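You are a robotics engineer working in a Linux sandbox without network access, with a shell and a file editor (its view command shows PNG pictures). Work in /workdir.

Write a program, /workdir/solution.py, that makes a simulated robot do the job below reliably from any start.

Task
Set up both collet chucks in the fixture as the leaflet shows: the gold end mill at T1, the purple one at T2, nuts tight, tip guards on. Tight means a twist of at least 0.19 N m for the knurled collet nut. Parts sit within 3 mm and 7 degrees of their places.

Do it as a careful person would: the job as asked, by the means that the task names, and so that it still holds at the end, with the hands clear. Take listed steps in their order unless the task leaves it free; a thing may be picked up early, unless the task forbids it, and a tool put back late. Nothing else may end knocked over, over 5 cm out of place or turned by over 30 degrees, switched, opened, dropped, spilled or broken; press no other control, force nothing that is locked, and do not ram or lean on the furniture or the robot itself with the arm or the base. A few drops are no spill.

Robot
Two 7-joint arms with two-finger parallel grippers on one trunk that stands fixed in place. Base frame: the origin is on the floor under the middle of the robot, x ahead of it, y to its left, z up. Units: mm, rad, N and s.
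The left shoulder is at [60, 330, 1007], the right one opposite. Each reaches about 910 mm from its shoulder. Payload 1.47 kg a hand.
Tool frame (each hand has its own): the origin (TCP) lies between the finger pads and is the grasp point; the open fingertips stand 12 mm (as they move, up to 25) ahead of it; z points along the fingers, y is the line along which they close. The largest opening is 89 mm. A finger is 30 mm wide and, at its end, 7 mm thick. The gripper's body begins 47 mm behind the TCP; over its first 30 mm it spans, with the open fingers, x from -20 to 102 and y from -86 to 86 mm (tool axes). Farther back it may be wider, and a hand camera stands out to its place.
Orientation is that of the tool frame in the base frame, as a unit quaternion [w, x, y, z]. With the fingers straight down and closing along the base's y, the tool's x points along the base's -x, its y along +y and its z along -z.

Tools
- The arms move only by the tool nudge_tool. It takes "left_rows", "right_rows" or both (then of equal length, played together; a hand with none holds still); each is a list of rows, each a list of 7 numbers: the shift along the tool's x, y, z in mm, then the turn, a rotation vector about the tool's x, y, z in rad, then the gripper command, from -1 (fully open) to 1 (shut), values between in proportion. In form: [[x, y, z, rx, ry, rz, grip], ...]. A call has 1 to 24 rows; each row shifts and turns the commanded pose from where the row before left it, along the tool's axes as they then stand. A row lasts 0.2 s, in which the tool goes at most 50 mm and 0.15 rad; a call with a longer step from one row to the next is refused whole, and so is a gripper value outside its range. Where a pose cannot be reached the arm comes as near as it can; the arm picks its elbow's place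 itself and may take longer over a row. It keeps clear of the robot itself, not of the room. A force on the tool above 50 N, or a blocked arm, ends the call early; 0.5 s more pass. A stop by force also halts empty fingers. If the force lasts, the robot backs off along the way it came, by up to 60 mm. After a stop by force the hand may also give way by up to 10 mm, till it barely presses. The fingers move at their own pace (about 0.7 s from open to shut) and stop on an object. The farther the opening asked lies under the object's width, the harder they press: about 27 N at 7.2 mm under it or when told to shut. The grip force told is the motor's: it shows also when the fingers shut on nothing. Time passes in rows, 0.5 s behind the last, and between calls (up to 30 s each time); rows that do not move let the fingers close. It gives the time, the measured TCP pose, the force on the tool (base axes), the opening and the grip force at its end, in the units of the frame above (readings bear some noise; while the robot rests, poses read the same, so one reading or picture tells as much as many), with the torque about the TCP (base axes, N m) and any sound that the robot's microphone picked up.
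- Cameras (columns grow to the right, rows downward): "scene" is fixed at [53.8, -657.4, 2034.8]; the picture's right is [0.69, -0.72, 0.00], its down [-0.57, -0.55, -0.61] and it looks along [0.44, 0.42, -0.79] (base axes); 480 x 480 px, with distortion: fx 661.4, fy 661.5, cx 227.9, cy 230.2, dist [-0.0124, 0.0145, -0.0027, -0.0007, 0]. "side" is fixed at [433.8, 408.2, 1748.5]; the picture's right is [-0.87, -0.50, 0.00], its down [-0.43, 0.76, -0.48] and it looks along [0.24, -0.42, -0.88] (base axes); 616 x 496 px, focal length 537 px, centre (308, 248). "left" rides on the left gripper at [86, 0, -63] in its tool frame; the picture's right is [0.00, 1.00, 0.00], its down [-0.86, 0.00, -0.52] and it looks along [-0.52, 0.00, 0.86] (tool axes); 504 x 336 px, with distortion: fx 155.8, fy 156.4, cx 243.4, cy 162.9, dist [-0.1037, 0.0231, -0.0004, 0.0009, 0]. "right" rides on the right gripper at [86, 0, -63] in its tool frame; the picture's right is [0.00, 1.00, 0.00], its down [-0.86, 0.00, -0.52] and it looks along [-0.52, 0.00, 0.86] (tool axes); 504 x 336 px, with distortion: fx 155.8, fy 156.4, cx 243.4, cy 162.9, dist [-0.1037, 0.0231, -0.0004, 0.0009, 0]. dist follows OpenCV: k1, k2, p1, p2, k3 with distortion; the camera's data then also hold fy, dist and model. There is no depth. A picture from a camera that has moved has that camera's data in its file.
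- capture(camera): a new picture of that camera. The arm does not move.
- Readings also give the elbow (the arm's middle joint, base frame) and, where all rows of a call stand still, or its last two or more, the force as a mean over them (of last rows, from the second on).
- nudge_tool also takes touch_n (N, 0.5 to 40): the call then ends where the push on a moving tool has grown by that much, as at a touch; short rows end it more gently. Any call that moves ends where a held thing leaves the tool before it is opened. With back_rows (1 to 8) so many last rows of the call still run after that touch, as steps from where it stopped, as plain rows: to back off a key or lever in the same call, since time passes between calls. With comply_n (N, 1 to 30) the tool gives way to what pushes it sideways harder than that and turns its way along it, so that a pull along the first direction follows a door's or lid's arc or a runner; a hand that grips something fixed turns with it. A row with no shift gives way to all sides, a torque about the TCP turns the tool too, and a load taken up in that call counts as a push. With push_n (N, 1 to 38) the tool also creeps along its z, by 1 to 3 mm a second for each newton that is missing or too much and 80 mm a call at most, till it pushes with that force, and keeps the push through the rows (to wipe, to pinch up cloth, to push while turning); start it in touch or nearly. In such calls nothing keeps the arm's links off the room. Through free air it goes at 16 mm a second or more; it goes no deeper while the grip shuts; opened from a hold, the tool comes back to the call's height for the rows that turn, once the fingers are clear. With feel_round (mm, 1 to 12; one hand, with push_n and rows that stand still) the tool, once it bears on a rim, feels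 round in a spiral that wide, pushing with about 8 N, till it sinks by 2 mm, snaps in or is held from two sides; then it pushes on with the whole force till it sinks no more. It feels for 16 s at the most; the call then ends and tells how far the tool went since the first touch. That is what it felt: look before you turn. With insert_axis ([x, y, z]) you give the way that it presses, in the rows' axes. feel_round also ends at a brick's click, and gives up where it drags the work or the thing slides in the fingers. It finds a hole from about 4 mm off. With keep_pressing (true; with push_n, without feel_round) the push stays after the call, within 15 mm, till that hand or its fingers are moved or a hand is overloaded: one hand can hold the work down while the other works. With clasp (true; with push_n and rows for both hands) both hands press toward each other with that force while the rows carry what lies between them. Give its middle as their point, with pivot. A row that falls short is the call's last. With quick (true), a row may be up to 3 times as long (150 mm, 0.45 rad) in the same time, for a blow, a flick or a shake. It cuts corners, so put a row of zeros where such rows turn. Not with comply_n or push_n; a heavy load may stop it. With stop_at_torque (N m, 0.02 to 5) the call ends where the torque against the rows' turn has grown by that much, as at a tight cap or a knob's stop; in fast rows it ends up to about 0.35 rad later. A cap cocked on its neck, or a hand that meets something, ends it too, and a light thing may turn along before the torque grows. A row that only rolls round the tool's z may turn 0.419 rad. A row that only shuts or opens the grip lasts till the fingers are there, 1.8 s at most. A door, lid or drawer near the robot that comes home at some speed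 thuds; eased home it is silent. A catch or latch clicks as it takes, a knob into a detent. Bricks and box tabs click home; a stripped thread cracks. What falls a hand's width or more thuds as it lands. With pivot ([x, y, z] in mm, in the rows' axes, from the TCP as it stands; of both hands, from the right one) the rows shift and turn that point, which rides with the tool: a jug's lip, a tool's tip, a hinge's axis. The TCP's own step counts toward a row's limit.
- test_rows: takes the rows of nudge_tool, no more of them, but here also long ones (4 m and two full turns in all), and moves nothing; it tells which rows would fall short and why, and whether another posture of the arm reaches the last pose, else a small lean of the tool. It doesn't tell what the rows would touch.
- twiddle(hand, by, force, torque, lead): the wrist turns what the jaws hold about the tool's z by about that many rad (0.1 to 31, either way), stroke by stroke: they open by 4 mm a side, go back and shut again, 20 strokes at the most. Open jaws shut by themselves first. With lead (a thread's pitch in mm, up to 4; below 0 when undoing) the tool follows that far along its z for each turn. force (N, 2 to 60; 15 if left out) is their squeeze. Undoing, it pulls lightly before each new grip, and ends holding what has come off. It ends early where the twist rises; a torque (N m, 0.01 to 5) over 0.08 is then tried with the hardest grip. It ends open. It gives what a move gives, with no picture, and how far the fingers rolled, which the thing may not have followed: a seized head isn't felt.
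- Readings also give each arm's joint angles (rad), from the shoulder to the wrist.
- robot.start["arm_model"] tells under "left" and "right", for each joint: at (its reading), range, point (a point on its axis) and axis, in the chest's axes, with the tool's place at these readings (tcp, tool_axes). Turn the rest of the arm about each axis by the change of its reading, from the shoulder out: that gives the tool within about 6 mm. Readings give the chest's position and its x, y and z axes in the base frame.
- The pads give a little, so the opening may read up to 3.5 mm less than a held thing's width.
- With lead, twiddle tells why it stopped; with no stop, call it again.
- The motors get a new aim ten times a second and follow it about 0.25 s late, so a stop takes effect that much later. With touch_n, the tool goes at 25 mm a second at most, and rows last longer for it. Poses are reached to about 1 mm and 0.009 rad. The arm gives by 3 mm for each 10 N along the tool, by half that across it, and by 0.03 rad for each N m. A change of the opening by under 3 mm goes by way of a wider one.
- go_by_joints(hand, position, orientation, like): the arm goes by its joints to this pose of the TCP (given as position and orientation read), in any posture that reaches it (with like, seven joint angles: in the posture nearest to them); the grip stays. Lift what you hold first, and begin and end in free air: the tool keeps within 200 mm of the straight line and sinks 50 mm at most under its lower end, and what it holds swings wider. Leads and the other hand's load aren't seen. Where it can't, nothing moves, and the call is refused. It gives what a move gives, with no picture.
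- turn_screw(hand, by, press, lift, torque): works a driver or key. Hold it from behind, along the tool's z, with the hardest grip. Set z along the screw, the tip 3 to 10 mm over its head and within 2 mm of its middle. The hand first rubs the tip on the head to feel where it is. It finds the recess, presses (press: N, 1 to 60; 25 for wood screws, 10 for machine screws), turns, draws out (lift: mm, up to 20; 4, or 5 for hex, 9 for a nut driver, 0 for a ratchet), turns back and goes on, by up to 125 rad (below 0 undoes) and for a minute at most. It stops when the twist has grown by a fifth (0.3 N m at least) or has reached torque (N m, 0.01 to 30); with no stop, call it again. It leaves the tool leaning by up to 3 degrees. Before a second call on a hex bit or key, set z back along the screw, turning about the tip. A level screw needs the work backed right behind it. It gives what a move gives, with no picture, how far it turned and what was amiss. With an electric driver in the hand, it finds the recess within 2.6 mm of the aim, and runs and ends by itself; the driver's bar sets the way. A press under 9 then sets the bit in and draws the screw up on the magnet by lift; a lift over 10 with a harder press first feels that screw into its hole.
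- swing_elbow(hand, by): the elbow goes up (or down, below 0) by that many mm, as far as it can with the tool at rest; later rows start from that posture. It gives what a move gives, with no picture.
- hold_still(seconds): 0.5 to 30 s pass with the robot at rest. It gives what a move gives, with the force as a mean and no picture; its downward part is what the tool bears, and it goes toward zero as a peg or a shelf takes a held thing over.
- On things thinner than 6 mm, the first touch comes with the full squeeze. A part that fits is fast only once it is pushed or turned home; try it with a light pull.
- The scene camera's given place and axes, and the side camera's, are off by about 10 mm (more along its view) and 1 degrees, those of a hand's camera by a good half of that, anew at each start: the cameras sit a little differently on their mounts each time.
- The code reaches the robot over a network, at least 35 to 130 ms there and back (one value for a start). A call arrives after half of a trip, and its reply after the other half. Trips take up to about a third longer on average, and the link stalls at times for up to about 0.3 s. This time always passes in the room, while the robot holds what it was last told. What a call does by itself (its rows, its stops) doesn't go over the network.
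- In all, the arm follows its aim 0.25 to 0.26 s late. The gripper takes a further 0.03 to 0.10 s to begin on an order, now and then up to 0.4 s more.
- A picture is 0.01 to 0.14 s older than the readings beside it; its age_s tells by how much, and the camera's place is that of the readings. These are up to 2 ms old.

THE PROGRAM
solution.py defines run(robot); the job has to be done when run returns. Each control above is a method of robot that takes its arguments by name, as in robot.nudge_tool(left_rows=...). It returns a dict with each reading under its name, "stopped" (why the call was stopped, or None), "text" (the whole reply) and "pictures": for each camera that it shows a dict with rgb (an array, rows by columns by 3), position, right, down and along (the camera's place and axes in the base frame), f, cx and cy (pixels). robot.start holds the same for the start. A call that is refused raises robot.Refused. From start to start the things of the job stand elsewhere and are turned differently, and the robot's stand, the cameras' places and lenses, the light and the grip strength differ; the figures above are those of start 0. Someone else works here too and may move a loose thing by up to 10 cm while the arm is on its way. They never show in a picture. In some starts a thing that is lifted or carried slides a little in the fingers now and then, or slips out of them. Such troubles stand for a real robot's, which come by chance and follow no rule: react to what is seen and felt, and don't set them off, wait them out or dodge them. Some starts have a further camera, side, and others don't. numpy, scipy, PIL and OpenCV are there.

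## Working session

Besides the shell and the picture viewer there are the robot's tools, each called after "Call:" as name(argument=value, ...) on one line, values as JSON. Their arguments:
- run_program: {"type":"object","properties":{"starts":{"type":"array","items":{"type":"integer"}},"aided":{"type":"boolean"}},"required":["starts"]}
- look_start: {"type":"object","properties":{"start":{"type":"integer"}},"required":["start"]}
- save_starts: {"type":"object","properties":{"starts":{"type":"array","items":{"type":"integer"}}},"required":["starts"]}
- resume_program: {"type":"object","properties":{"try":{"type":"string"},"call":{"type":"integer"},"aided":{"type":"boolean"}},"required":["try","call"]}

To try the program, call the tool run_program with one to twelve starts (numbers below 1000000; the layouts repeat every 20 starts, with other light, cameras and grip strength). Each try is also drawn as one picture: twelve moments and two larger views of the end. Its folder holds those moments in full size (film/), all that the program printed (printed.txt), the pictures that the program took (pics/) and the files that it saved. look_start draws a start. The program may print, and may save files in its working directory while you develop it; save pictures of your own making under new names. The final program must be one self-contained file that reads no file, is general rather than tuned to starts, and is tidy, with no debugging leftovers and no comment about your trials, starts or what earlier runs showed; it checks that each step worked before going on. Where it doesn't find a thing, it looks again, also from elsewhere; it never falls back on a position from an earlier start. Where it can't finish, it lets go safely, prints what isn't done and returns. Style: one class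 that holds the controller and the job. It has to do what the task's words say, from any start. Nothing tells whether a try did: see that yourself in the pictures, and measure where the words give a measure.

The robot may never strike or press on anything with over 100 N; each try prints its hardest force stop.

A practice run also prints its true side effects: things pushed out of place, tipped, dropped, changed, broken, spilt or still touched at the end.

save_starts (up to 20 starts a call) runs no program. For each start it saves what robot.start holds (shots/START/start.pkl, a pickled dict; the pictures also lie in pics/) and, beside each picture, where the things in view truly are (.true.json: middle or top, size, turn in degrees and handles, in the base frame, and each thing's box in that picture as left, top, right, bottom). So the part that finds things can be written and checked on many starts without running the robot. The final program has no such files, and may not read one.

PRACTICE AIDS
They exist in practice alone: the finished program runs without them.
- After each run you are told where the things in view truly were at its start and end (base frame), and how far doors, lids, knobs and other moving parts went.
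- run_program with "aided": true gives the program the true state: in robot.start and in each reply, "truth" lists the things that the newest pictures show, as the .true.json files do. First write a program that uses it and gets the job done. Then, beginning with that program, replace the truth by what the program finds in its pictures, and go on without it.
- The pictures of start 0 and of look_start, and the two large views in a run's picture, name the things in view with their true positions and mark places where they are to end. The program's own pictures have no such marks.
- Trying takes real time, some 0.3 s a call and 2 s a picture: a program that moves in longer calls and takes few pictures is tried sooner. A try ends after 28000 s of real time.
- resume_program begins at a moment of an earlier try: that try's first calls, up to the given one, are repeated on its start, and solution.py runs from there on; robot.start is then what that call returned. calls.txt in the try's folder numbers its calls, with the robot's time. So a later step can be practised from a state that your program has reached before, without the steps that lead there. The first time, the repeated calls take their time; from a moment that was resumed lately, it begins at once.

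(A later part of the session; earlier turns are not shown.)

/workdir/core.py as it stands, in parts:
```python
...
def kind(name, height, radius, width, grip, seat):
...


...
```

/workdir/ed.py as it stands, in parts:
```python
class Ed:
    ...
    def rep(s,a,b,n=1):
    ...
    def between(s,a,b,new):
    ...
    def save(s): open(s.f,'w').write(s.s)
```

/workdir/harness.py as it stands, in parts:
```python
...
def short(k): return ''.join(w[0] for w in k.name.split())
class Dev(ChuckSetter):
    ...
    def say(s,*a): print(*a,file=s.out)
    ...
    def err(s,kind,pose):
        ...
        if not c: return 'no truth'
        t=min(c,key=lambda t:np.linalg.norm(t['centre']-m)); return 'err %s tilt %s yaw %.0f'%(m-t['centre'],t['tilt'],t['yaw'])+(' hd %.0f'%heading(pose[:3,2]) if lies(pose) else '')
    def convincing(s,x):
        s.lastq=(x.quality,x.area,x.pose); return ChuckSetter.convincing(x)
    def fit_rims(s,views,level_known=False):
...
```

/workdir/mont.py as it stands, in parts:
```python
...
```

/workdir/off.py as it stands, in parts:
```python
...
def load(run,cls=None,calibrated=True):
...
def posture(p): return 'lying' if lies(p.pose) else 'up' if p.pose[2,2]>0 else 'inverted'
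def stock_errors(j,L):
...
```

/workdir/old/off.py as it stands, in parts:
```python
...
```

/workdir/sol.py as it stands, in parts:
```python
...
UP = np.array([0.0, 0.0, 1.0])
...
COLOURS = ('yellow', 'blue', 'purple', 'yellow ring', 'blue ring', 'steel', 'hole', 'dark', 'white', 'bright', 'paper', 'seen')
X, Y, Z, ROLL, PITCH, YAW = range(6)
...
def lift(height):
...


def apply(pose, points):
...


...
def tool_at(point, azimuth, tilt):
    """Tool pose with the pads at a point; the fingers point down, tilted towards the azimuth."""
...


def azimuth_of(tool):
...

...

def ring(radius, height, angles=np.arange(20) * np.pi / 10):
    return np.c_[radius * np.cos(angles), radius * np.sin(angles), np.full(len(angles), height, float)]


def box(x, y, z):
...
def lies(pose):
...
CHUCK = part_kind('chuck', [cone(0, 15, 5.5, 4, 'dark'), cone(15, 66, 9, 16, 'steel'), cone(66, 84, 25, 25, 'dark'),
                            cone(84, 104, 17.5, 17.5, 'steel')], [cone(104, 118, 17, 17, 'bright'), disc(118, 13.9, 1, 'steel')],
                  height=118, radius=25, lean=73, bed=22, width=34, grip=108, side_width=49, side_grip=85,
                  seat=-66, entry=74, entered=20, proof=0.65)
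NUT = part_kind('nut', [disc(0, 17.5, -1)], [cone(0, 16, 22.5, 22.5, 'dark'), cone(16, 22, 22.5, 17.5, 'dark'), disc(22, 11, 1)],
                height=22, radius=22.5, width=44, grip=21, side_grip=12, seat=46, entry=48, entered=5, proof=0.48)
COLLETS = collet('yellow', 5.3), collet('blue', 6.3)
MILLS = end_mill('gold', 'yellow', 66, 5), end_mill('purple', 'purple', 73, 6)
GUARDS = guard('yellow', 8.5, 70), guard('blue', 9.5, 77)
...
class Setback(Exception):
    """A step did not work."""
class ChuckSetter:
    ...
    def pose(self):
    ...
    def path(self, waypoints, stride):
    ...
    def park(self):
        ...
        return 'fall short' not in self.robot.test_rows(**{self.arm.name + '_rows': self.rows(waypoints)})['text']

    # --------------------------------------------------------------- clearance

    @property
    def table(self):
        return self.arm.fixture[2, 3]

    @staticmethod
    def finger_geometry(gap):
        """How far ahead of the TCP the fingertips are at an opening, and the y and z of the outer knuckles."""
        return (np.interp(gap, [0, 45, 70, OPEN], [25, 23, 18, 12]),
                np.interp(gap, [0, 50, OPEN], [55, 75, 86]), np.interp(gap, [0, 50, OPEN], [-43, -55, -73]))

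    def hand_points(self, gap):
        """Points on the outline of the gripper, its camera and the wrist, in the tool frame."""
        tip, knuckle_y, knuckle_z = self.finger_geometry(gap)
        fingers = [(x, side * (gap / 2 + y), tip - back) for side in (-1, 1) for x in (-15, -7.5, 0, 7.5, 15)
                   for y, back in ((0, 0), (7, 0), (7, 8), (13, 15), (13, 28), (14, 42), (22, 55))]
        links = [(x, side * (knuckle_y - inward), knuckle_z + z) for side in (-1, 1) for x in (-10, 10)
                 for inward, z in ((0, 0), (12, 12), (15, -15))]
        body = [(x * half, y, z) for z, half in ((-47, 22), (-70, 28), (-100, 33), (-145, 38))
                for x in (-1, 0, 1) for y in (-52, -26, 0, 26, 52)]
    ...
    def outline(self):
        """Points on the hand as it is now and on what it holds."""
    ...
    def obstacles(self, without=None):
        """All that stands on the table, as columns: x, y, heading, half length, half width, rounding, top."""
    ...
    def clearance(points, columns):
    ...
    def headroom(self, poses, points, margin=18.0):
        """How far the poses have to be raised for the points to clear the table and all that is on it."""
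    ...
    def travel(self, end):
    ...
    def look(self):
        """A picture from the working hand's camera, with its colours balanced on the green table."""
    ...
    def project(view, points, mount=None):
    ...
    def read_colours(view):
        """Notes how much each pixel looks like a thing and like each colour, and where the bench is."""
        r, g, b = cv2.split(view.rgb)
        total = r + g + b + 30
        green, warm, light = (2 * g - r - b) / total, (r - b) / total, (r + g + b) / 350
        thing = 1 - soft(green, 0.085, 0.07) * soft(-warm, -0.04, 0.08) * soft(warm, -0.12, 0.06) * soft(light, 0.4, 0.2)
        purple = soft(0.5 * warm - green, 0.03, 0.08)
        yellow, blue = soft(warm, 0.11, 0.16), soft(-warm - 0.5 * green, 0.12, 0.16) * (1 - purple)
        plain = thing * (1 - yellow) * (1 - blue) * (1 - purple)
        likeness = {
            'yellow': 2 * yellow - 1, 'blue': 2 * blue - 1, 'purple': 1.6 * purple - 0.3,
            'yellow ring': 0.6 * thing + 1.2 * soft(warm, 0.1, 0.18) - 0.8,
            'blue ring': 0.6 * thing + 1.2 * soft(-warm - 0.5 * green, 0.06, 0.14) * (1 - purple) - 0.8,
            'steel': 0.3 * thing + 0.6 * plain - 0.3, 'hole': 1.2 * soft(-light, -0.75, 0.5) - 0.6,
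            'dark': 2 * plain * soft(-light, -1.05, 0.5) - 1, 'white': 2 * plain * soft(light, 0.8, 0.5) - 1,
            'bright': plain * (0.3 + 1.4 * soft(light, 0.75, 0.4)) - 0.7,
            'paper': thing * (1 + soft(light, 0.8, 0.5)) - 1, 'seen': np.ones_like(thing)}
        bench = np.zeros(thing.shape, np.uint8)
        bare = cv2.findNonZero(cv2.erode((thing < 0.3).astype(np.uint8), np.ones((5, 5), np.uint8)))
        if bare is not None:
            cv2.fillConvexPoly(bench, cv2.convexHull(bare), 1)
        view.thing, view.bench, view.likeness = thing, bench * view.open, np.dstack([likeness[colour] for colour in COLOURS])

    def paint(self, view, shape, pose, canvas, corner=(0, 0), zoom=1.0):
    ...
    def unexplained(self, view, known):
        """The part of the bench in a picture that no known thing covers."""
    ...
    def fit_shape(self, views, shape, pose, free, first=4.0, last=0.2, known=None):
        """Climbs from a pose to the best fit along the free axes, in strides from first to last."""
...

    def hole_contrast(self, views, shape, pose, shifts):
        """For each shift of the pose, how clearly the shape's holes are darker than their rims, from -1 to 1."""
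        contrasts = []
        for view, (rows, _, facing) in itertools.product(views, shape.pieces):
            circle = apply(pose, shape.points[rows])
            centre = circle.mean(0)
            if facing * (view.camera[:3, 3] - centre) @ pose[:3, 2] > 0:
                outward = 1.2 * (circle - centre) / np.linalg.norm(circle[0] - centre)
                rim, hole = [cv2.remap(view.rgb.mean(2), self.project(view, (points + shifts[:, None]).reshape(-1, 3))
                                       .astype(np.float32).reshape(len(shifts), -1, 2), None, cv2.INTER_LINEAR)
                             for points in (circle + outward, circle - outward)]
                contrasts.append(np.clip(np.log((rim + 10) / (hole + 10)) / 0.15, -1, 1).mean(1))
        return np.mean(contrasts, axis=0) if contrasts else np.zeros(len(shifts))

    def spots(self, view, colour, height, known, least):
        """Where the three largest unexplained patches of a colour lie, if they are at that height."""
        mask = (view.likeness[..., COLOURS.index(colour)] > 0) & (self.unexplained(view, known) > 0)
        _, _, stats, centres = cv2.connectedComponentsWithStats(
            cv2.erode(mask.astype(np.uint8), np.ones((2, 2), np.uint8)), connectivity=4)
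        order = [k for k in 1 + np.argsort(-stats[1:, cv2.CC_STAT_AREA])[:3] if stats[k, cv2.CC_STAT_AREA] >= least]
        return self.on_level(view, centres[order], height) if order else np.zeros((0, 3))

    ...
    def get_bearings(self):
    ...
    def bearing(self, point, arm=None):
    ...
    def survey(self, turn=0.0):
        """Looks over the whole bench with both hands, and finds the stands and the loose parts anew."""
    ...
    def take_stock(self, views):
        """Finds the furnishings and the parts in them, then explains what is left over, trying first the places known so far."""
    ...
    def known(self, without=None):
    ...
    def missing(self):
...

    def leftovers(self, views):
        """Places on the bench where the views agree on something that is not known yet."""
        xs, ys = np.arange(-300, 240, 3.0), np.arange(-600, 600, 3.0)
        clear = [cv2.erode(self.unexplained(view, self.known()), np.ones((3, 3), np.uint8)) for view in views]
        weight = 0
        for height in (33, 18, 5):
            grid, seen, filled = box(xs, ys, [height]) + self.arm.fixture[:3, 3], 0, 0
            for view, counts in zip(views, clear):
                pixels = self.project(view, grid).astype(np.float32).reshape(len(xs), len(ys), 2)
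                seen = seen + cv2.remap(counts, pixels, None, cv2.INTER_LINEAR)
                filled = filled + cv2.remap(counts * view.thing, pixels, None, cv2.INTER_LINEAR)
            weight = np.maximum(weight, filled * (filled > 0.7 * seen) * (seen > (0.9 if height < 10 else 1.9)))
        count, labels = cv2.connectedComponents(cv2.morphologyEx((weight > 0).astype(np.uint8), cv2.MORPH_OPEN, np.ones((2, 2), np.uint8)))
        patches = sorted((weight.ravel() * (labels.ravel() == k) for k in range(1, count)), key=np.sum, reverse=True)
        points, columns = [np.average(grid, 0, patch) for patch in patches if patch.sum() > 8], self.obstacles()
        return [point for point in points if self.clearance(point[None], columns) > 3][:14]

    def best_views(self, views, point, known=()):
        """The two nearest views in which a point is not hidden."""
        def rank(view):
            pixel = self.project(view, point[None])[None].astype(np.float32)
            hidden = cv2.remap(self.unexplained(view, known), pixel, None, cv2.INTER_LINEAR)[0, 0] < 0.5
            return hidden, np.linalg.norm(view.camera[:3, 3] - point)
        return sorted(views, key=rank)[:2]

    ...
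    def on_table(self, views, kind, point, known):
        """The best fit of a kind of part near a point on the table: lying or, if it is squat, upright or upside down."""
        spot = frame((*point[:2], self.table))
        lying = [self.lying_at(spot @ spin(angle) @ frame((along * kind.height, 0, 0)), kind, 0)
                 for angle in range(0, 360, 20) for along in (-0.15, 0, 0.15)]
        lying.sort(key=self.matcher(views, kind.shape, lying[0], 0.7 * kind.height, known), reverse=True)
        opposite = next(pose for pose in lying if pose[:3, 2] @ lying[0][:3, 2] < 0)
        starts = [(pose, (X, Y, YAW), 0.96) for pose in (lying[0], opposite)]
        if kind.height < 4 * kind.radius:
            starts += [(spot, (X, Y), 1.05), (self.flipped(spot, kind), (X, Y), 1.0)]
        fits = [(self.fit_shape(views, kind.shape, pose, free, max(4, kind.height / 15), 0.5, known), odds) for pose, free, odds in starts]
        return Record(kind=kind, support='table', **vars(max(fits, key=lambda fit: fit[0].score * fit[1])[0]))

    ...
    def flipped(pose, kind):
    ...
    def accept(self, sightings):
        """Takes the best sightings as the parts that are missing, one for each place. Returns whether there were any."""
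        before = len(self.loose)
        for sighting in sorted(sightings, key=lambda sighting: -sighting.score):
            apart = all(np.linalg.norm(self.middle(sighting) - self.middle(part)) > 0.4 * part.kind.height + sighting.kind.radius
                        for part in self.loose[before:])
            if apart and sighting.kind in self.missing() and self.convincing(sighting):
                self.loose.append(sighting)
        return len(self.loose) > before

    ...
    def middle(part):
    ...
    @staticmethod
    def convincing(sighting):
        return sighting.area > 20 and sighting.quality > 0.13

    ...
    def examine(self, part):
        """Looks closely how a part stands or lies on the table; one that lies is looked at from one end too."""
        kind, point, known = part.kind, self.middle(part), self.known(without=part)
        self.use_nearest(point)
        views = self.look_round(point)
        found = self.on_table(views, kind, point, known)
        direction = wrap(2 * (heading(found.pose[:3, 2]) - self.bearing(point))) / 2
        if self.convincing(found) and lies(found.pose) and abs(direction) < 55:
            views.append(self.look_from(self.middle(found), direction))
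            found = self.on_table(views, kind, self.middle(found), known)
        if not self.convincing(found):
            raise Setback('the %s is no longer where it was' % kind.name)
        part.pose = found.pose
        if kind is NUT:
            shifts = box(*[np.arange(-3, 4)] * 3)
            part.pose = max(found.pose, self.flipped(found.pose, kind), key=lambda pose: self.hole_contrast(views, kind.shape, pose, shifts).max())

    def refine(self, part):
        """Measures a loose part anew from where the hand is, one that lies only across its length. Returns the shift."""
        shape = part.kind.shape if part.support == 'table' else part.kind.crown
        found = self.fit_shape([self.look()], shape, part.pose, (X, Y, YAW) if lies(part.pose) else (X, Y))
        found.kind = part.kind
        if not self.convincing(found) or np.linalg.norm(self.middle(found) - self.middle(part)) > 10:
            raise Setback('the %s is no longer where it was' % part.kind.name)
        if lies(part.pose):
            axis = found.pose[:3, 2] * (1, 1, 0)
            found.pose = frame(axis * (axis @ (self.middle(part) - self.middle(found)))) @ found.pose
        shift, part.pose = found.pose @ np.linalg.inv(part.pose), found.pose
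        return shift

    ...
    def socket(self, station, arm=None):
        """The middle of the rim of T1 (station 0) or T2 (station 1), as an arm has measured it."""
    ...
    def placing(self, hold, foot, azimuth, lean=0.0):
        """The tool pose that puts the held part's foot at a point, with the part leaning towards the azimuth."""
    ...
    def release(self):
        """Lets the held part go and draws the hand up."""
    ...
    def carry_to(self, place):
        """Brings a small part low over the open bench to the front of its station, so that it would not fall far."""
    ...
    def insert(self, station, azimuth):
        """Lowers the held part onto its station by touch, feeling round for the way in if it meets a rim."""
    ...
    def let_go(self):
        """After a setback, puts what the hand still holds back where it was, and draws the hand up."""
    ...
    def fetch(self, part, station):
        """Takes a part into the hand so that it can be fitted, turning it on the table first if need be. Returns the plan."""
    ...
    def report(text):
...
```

```bash
cd /workdir && cat ed.py && python - <<'E'
from ed import Ed
e=Ed('sol.py')
e.rep('''        if kind.height < 4 * kind.radius:
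            starts += [(spot, (X, Y), 1.05), (self.flipped(spot, kind), (X, Y), 1.0)]
''','''        if kind is not CHUCK:
            starts.append((spot, (X, Y), 1.05))
        if kind.height < 4 * kind.radius:
            starts.append((self.flipped(spot, kind), (X, Y), 1.0))
''')
e.rep('''lying or, if it is squat, upright or upside down."""''','''lying or standing on an end that can bear it."""''')
e.rep('''    def spots(self, view, colour''','''    def openness(self, views, kind, pose):
        """Above 0 where the upper end of a part is shaded unevenly like a bore, below 0 where it is flat, 0 where it is not seen."""
        face = apply(pose, np.vstack([ring(kind.radius * share, kind.height) for share in (0.2, 0.45, 0.65)]))
        shifts, evidence = box(*[np.arange(-2, 2.1, 0.5)] * 3), 0.0
        for view in views:
            sight = view.camera[:3, 3] - face.mean(0)
            if sight @ pose[:3, 2] > 0.25 * np.linalg.norm(sight):
                evidence += self.shades(view, face, shifts).std(1).min() - 0.11
        return evidence

    def spots(self, view, colour''')
e.rep('''                rim, hole = [cv2.remap(view.rgb.mean(2), self.project(view, (points + shifts[:, None]).reshape(-1, 3))
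                                       .astype(np.float32).reshape(len(shifts), -1, 2), None, cv2.INTER_LINEAR)
                             for points in (circle + outward, circle - outward)]
                contrasts.append(np.clip(np.log((rim + 10) / (hole + 10)) / 0.15, -1, 1).mean(1))
''','''                rim, hole = self.shades(view, circle + outward, shifts), self.shades(view, circle - outward, shifts)
                contrasts.append(np.clip((rim - hole) / 0.15, -1, 1).mean(1))
''')
e.rep('''    def hole_contrast(self''','''    def shades(self, view, points, shifts):
        """The logarithm of the picture's brightness at the points, in one row for each shift of them."""
        pixels = self.project(view, (points + shifts[:, None]).reshape(-1, 3)).astype(np.float32).reshape(len(shifts), -1, 2)
        return np.log(cv2.remap(view.rgb.mean(2), pixels, None, cv2.INTER_LINEAR) + 10)

    def hole_contrast(self''')
e.rep('''        part.pose = found.pose
        if kind is NUT:
            shifts = box(*[np.arange(-3, 4)] * 3)
            part.pose = max(found.pose, self.flipped(found.pose, kind), key=lambda pose: self.hole_contrast(views, kind.shape, pose, shifts).max())
''','''        part.pose, either_way = found.pose, (found.pose, self.flipped(found.pose, kind))
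        if kind is NUT:
            shifts = box(*[np.arange(-3, 4)] * 3)
            part.pose = max(either_way, key=lambda pose: self.hole_contrast(views, kind.shape, pose, shifts).max())
        elif kind in GUARDS:
            part.pose = min(either_way, key=lambda pose: self.openness(views, kind, pose))
''')
e.rep('''part.pose, (X, Y, YAW) if lies(part.pose) else (X, Y))''','''part.pose, (X, Y, YAW) if lies(part.pose) and part.kind.height > 60 else (X, Y))''')
e.save()
E
cat > t14.py <<'E'
from off import *
j,L=load('026_start6')
for i in range(76,132):
    if all('survey' in L[i+k][0] for k in range(4)) and 'survey' not in L[i-1][0]:
        j.loose=[]; j.fitted=[Record(kind=k,pose=j.socket(s)@lift(k.seat),support='station') for k,s in ((CHUCK,0),(CHUCK,1),(COLLETS[0],0),(COLLETS[1],1),(MILLS[0],0))]
        views=[view(j,l) for l in L[i:i+4]]; j.take_stock(views); print(i,stock_errors(j,L[i:i+4]),[j.middle(p) for p in j.loose if p.kind is MILLS[1]])
E
OMP_NUM_THREADS=1 python t14.py
```

```text
class Ed:
    def __init__(s,f='sol.py'): s.f=f; s.s=open(f).read()
    def rep(s,a,b,n=1):
        assert s.s.count(a)==n,(a,s.s.count(a)); s.s=s.s.replace(a,b)
    def between(s,a,b,new):
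        assert s.s.count(a)==1,(a,s.s.count(a)); i=s.s.index(a); k=s.s.index(b,i+1); s.s=s.s[:i]+new+s.s[k:]
    def save(s): open(s.f,'w').write(s.s)
76 leafl 3/-0 chuck 3/-2 end m 1/-1 n 1.3 q0.62 n 2.2 q0.63 btg 1.1 q0.64 ytg 2.3 q0.71 pem!lying 472.2 q0.29 [array([575.44, 323.47, 745.45])]
82 leafl 4/-0 chuck 3/-1 end m 0/-1 n 1.1 q0.69 n 1.0 q0.56 pem!lying 580.4 q0.64 btg 0.5 q0.69 ytg 0.4 q0.77 [array([ 878.05, -656.67,  745.45])]
88 leafl 6/-0 chuck 3/-2 end m 2/-0 n 2.1 q0.62 n 1.9 q0.65 btg 0.6 q0.67 ytg 1.1 q0.78 pem!lying 194.5 q0.29 [array([537.19,  33.86, 745.45])]
94 leafl 3/-0 chuck 3/-1 end m 1/-2 n 2.2 q0.62 n 1.7 q0.64 btg 1.3 q0.65 ytg 1.8 q0.68 pem!lying 472.3 q0.29 [array([562.48, 322.64, 745.45])]
100 leafl 3/-0 chuck 3/-1 end m 1/-1 n 1.6 q0.55 n 2.5 q0.75 btg 1.1 q0.71 ytg 0.1 q0.81 pem!lying 194.5 q0.34 [array([535.94,  33.39, 745.45])]
106 leafl 3/-0 chuck 3/-2 end m 3/-0 n 2.3 q0.62 n 1.8 q0.67 btg 1.5 q0.69 ytg 1.4 q0.78 pem!lying 470.0 q0.37 [array([568.81, 320.87, 745.45])]
116 leafl 3/-0 chuck 3/-2 end m 4/-1 n 2.6 q0.65 n 2.4 q0.60 btg 1.5 q0.63 ytg 0.7 q0.80 pem!lying 472.1 q0.26 [array([565.95, 322.76, 745.45])]
122 leafl 3/-0 chuck 2/-1 end m 4/-1 n 1.9 q0.61 n 1.9 q0.63 btg 0.8 q0.71 ytg 1.0 q0.76 pem!lying 183.9 q0.26 [array([542.84,  24.39, 745.45])]
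128 leafl 3/-0 chuck 3/-1 end m 4/-1 n 2.0 q0.61 n 2.4 q0.62 btg 1.1 q0.63 ytg 1.6 q0.71 pem!lying 472.1 q0.28 [array([575.08, 323.33, 745.45])]
```

```bash
cd /workdir && python - <<'E'
from ed import Ed
e=Ed('sol.py')
e.rep('''            apart = all(np.linalg.norm(self.middle(sighting) - self.middle(part)) > 0.4 * part.kind.height + sighting.kind.radius
                        for part in self.loose[before:])
''','''            apart = all(np.linalg.norm((self.middle(sighting) - self.middle(part))[:2]) > self.spread(sighting) + self.spread(part)
                        for part in self.loose[before:])
''')
e.rep('''    @staticmethod
    def convincing(''','''    @staticmethod
    def spread(part):
        """How far a part reaches from its middle, seen from above."""
        return max(part.kind.radius, lies(part.pose) * part.kind.height / 2)

    @staticmethod
    def convincing(''')
e.save()
E
cat >> t14.py <<'E'
        if i in(76,82):
            j.loose=[p for p in j.loose if p.kind is not MILLS[1]]; known=j.known()
            for p in j.leftovers(views)+[np.array([602,-147,760.])]:
                s=j.on_table(j.best_views(views,p,known),MILLS[1],p,known); print('   ',p,posture(s),j.middle(s),'%.1f %.0f %.2f'%(s.score,s.area,s.quality))
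E
OMP_NUM_THREADS=1 python t14.py
```

```text
76 leafl 3/-0 chuck 3/-2 end m 1/-1 n 1.3 q0.62 n 2.2 q0.63 btg 1.1 q0.64 ytg 2.3 q0.71 MISSING ['purple end mill'] []
    [ 602. -147.  760.] up [ 598.96 -146.39  775.95] -0.3 302 -0.00
82 leafl 4/-0 chuck 3/-1 end m 0/-1 n 1.1 q0.69 n 1.0 q0.56 pem!lying 580.4 q0.64 btg 0.5 q0.69 ytg 0.4 q0.77 [array([ 878.05, -656.67,  745.45])]
    [ 892.68 -652.32  744.45] lying [ 878.05 -656.67  745.45] 183.5 282 0.64
    [ 602. -147.  760.] up [ 599.57 -147.    775.95] -9.6 315 -0.03
88 leafl 6/-0 chuck 3/-2 end m 2/-0 n 2.1 q0.62 n 1.9 q0.65 btg 0.6 q0.67 ytg 1.1 q0.78 pem!lying 248.8 q0.44 [array([ 480.  , -361.73,  745.45])]
94 leafl 3/-0 chuck 3/-1 end m 1/-2 n 2.2 q0.62 n 1.7 q0.64 btg 1.3 q0.65 ytg 1.8 q0.68 MISSING ['purple end mill'] []
100 leafl 3/-0 chuck 3/-1 end m 1/-1 n 1.6 q0.55 n 2.5 q0.75 btg 1.1 q0.71 ytg 0.1 q0.81 MISSING ['purple end mill'] []
106 leafl 3/-0 chuck 3/-2 end m 3/-0 n 2.3 q0.62 n 1.8 q0.67 btg 1.5 q0.69 ytg 1.4 q0.78 MISSING ['purple end mill'] []
116 leafl 3/-0 chuck 3/-2 end m 4/-1 n 2.6 q0.65 n 2.4 q0.60 btg 1.5 q0.63 ytg 0.7 q0.80 MISSING ['purple end mill'] []
122 leafl 3/-0 chuck 2/-1 end m 4/-1 n 1.9 q0.61 n 1.9 q0.63 btg 0.8 q0.71 ytg 1.0 q0.76 pem!lying 541.5 q0.36 [array([ 783.28, -656.38,  745.45])]
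128 leafl 3/-0 chuck 3/-1 end m 4/-1 n 2.0 q0.61 n 2.4 q0.62 btg 1.1 q0.63 ytg 1.6 q0.71 MISSING ['purple end mill'] []
```

```bash
cd /workdir && python - <<'E'
from ed import Ed
e=Ed('sol.py')
e.between('    def leftovers(self, views):','    def best_views(','''    def leftovers(self, views):
        """Places on the table where the views agree on something that is not known yet."""
        xs, ys = np.arange(-300, 240, 3.0), np.arange(-600, 600, 3.0)
        grid = box(xs, ys, [0]) + self.arm.fixture[:3, 3]

        def votes(masks, height):
            pixels = [self.project(view, grid + height * UP).astype(np.float32).reshape(len(xs), len(ys), 2) for view in views]
            return sum(cv2.remap(mask, where, None, cv2.INTER_LINEAR) for mask, where in zip(masks, pixels))

        clear = [cv2.erode(self.unexplained(view, self.known()), np.ones((3, 3), np.uint8)) for view in views]
        weight = 0
        for height in (58, 33, 18, 5):
            seen, filled = votes(clear, height), votes([mask * view.thing for mask, view in zip(clear, views)], height)
            weight = np.maximum(weight, filled * (filled > 0.7 * seen) * (seen > (0.9 if height < 10 else 1.9)))
        table = cv2.erode(hull_of(votes([view.bench * (1 - view.thing) for view in views], 0) > 0.7), np.ones((7, 7), np.uint8))
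        count, labels = cv2.connectedComponents(cv2.morphologyEx(table * (weight > 0), cv2.MORPH_OPEN, np.ones((2, 2), np.uint8)))
        patches = sorted((weight.ravel() * (labels.ravel() == k) for k in range(1, count)), key=np.sum, reverse=True)
        points, columns = [np.average(grid, 0, patch) + 5 * UP for patch in patches if patch.sum() > 8], self.obstacles()
        return [point for point in points if self.clearance(point[None], columns) > 3][:14]

''')
e.rep('''        bench = np.zeros(thing.shape, np.uint8)
        bare = cv2.findNonZero(cv2.erode((thing < 0.3).astype(np.uint8), np.ones((5, 5), np.uint8)))
        if bare is not None:
            cv2.fillConvexPoly(bench, cv2.convexHull(bare), 1)
        view.thing, view.bench, view.likeness = thing, bench * view.open, np.dstack([likeness[colour] for colour in COLOURS])
''','''        view.thing, view.bench = thing, hull_of(thing < 0.3) * view.open
        view.likeness = np.dstack([likeness[colour] for colour in COLOURS])
''')
e.rep('''def ring(radius''','''def hull_of(mask):
    """The convex hull of a mask without its specks, as a mask."""
    hull = np.zeros(mask.shape, np.uint8)
    points = cv2.findNonZero(cv2.erode(mask.astype(np.uint8), np.ones((5, 5), np.uint8)))
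    return hull if points is None else cv2.fillConvexPoly(hull, cv2.convexHull(points), 1)


def ring(radius''')
e.rep('''        fits = [(self.fit_shape(views, kind.shape, pose, free, max(4, kind.height / 15), 0.5, known), odds) for pose, free, odds in starts]
''','''        fits = [(self.fit_shape(views, self.telling_shape(kind, pose), pose, free, max(4, kind.height / 15), 0.5, known), odds)
                for pose, free, odds in starts]
''')
e.rep('''    @staticmethod
    def lying_at(''','''    @staticmethod
    def telling_shape(kind, pose):
        """What to look for of a part on the table. An upright shank mirrors the table, and hardly shows."""
        return kind.crown if kind in MILLS and not lies(pose) else kind.shape

    @staticmethod
    def lying_at(''')
e.rep("shape = part.kind.shape if part.support == 'table' else part.kind.crown","shape = self.telling_shape(part.kind, part.pose) if part.support == 'table' else part.kind.crown")
e.save()
E
OMP_NUM_THREADS=1 python t14.py
```

```text
76 leafl 3/-0 chuck 3/-2 end m 1/-1 n 1.3 q0.62 n 2.2 q0.63 btg 1.1 q0.64 ytg 2.3 q0.71 pem 1.7 q0.14 [array([ 600.34, -147.01,  775.95])]
    [ 604.6  -145.79  744.45] up [ 600.34 -147.01  775.95] 23.2 162 0.14
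    [ 602. -147.  760.] up [ 601.39 -147.    775.95] 22.7 164 0.13
82 leafl 4/-0 chuck 3/-1 end m 0/-1 n 1.1 q0.69 n 1.0 q0.56 btg 0.5 q0.69 ytg 0.4 q0.77 pem 0.8 q0.13 [array([ 601.34, -147.47,  775.95])]
    [ 603.77 -146.26  744.45] up [ 601.34 -147.47  775.95] 23.8 173 0.13
    [ 602. -147.  760.] up [ 600.78 -147.    775.95] 24.0 173 0.13
88 leafl 6/-0 chuck 3/-2 end m 2/-0 n 2.1 q0.62 n 1.9 q0.65 btg 0.6 q0.67 ytg 1.1 q0.78 MISSING ['purple end mill'] []
94 leafl 3/-0 chuck 3/-1 end m 1/-2 n 2.2 q0.62 n 1.7 q0.64 btg 1.3 q0.65 ytg 1.8 q0.68 pem 0.6 q0.15 [array([ 601.44, -146.92,  775.95])]
100 leafl 3/-0 chuck 3/-1 end m 1/-1 n 0.7 q0.55 n 2.5 q0.75 btg 1.1 q0.71 ytg 0.1 q0.81 pem 2.4 q0.16 [array([ 599.58, -146.69,  775.95])]
106 leafl 3/-0 chuck 3/-2 end m 3/-0 n 2.3 q0.62 n 1.8 q0.67 btg 1.5 q0.69 ytg 1.4 q0.78 MISSING ['purple end mill'] []
116 leafl 3/-0 chuck 3/-2 end m 4/-1 n 2.6 q0.65 n 2.4 q0.60 btg 1.5 q0.63 ytg 0.7 q0.80 pem 1.7 q0.15 [array([ 600.38, -147.37,  775.95])]
122 leafl 3/-0 chuck 2/-1 end m 4/-1 n 1.9 q0.61 n 1.9 q0.63 btg 0.8 q0.71 ytg 1.0 q0.76 MISSING ['purple end mill'] []
128 leafl 3/-0 chuck 3/-1 end m 4/-1 n 2.0 q0.61 n 2.4 q0.62 btg 1.1 q0.63 ytg 1.6 q0.71 pem 1.1 q0.14 [array([ 600.98, -147.32,  775.95])]
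```

```bash
cd /workdir && python - <<'E'
from ed import Ed
e=Ed('sol.py')
e.rep("self.missing() and self.convincing(sighting):","self.missing() and self.convincing(sighting, 0.07):")
e.rep('''    def convincing(sighting):
        return sighting.area > 20 and sighting.quality > 0.13''','''    def convincing(sighting, quality=0.13):
        return sighting.area > 20 and sighting.quality > quality''')
e.save()
e=Ed('harness.py')
e.rep('''    def convincing(s,x):
        s.lastq=(x.quality,x.area,x.pose); return ChuckSetter.convincing(x)''','''    def convincing(s,x,*a):
        s.lastq=(x.quality,x.area,x.pose); return ChuckSetter.convincing(x,*a)''')
e.s+='''
class Tumbler(Dev):
    """Practice only: picks parts up and lets them fall from a small height, over and over."""
    ROUNDS=14; KINDS=(*GUARDS,*COLLETS,*MILLS,NUT)
    def __init__(s,r):
        super().__init__(r); s.rng=np.random.default_rng(int(r.start['pictures']['scene']['rgb'][::7,::7].sum()))
    def tumble(s,kind,station):
        parts=[p for p in s.loose if p.kind is kind]
        if not parts: raise Setback('none found')
        part=min(parts,key=lambda p:abs(p.pose[2,2]-.01)+(p.pose[2,2]>.7))
        plan=s.fetch(part,station)
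        seat=apply(s.socket(station),UP*kind.seat); place=s.placing(part.hold,seat,azimuth_of(plan.place))
        s.carry_to(place); s.travel(lift(kind.entry+60)@place); s.look()
        s.say('  HELD',s.err(kind,s.pose()@part.hold))
        for _ in range(50):
            spot=np.r_[s.rng.uniform(560,640),s.rng.uniform(-20,330)*s.arm.side-50,s.table+s.rng.uniform(25,70)]
            if s.clearance(spot[None]*(1,1,0),s.obstacles())>45: break
        pose=tool_at(spot,s.bearing(spot)+s.rng.uniform(-50,50),s.rng.uniform(10,40))
        s.travel(lift(s.headroom([pose],s.outline()))@pose)
        part.pose=s.pose()@part.hold; part.support='table'; s.say('  DROP',kind.name,part.pose[:3,3]); s.release()
    def run(s):
        s.get_bearings(); s.survey()
        for n in range(s.ROUNDS):
            if n%3==0: kind=s.KINDS[s.rng.integers(len(s.KINDS))]; station=int(s.rng.integers(2))
            s.cur=short(kind); s.say('STEP',s.cur,station,'t',s.state['t'],'call',s.ncall)
            try: s.tumble(kind,station)
            except (Setback,s.robot.Refused) as e: s.report(e); s.let_go()
            s.survey()
        s.park()
'''
e.save()
E
OMP_NUM_THREADS=1 python t14.py | grep -v '^   ' | cut -c60-; cat > solution.py <<'E'
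import sys; sys.path.insert(0,'/workdir')
import harness
def run(robot): harness.run(robot,harness.Dev)
E
```

```text
 btg 1.1 q0.64 ytg 2.3 q0.71 pem 1.7 q0.14 [array([ 600.34, -147.01,  775.95])]
 btg 0.5 q0.69 ytg 0.4 q0.77 pem 0.8 q0.13 [array([ 601.34, -147.47,  775.95])]
 btg 0.6 q0.67 ytg 1.1 q0.78 pem 0.4 q0.10 [array([ 602.38, -147.04,  775.95])]
 btg 1.3 q0.65 ytg 1.8 q0.68 pem 0.6 q0.15 [array([ 601.44, -146.92,  775.95])]
5 btg 1.1 q0.71 ytg 0.1 q0.81 pem 2.4 q0.16 [array([ 599.58, -146.69,  775.95])]
7 btg 1.5 q0.69 ytg 1.4 q0.78 pem 1.3 q0.10 [array([ 602.37, -145.76,  775.95])]
0 btg 1.5 q0.63 ytg 0.7 q0.80 pem 1.7 q0.15 [array([ 600.38, -147.37,  775.95])]
3 btg 0.8 q0.71 ytg 1.0 q0.76 pem 2.2 q0.09 [array([ 600.4 , -148.57,  775.95])]
2 btg 1.1 q0.63 ytg 1.6 q0.71 pem 1.1 q0.14 [array([ 600.98, -147.32,  775.95])]
```

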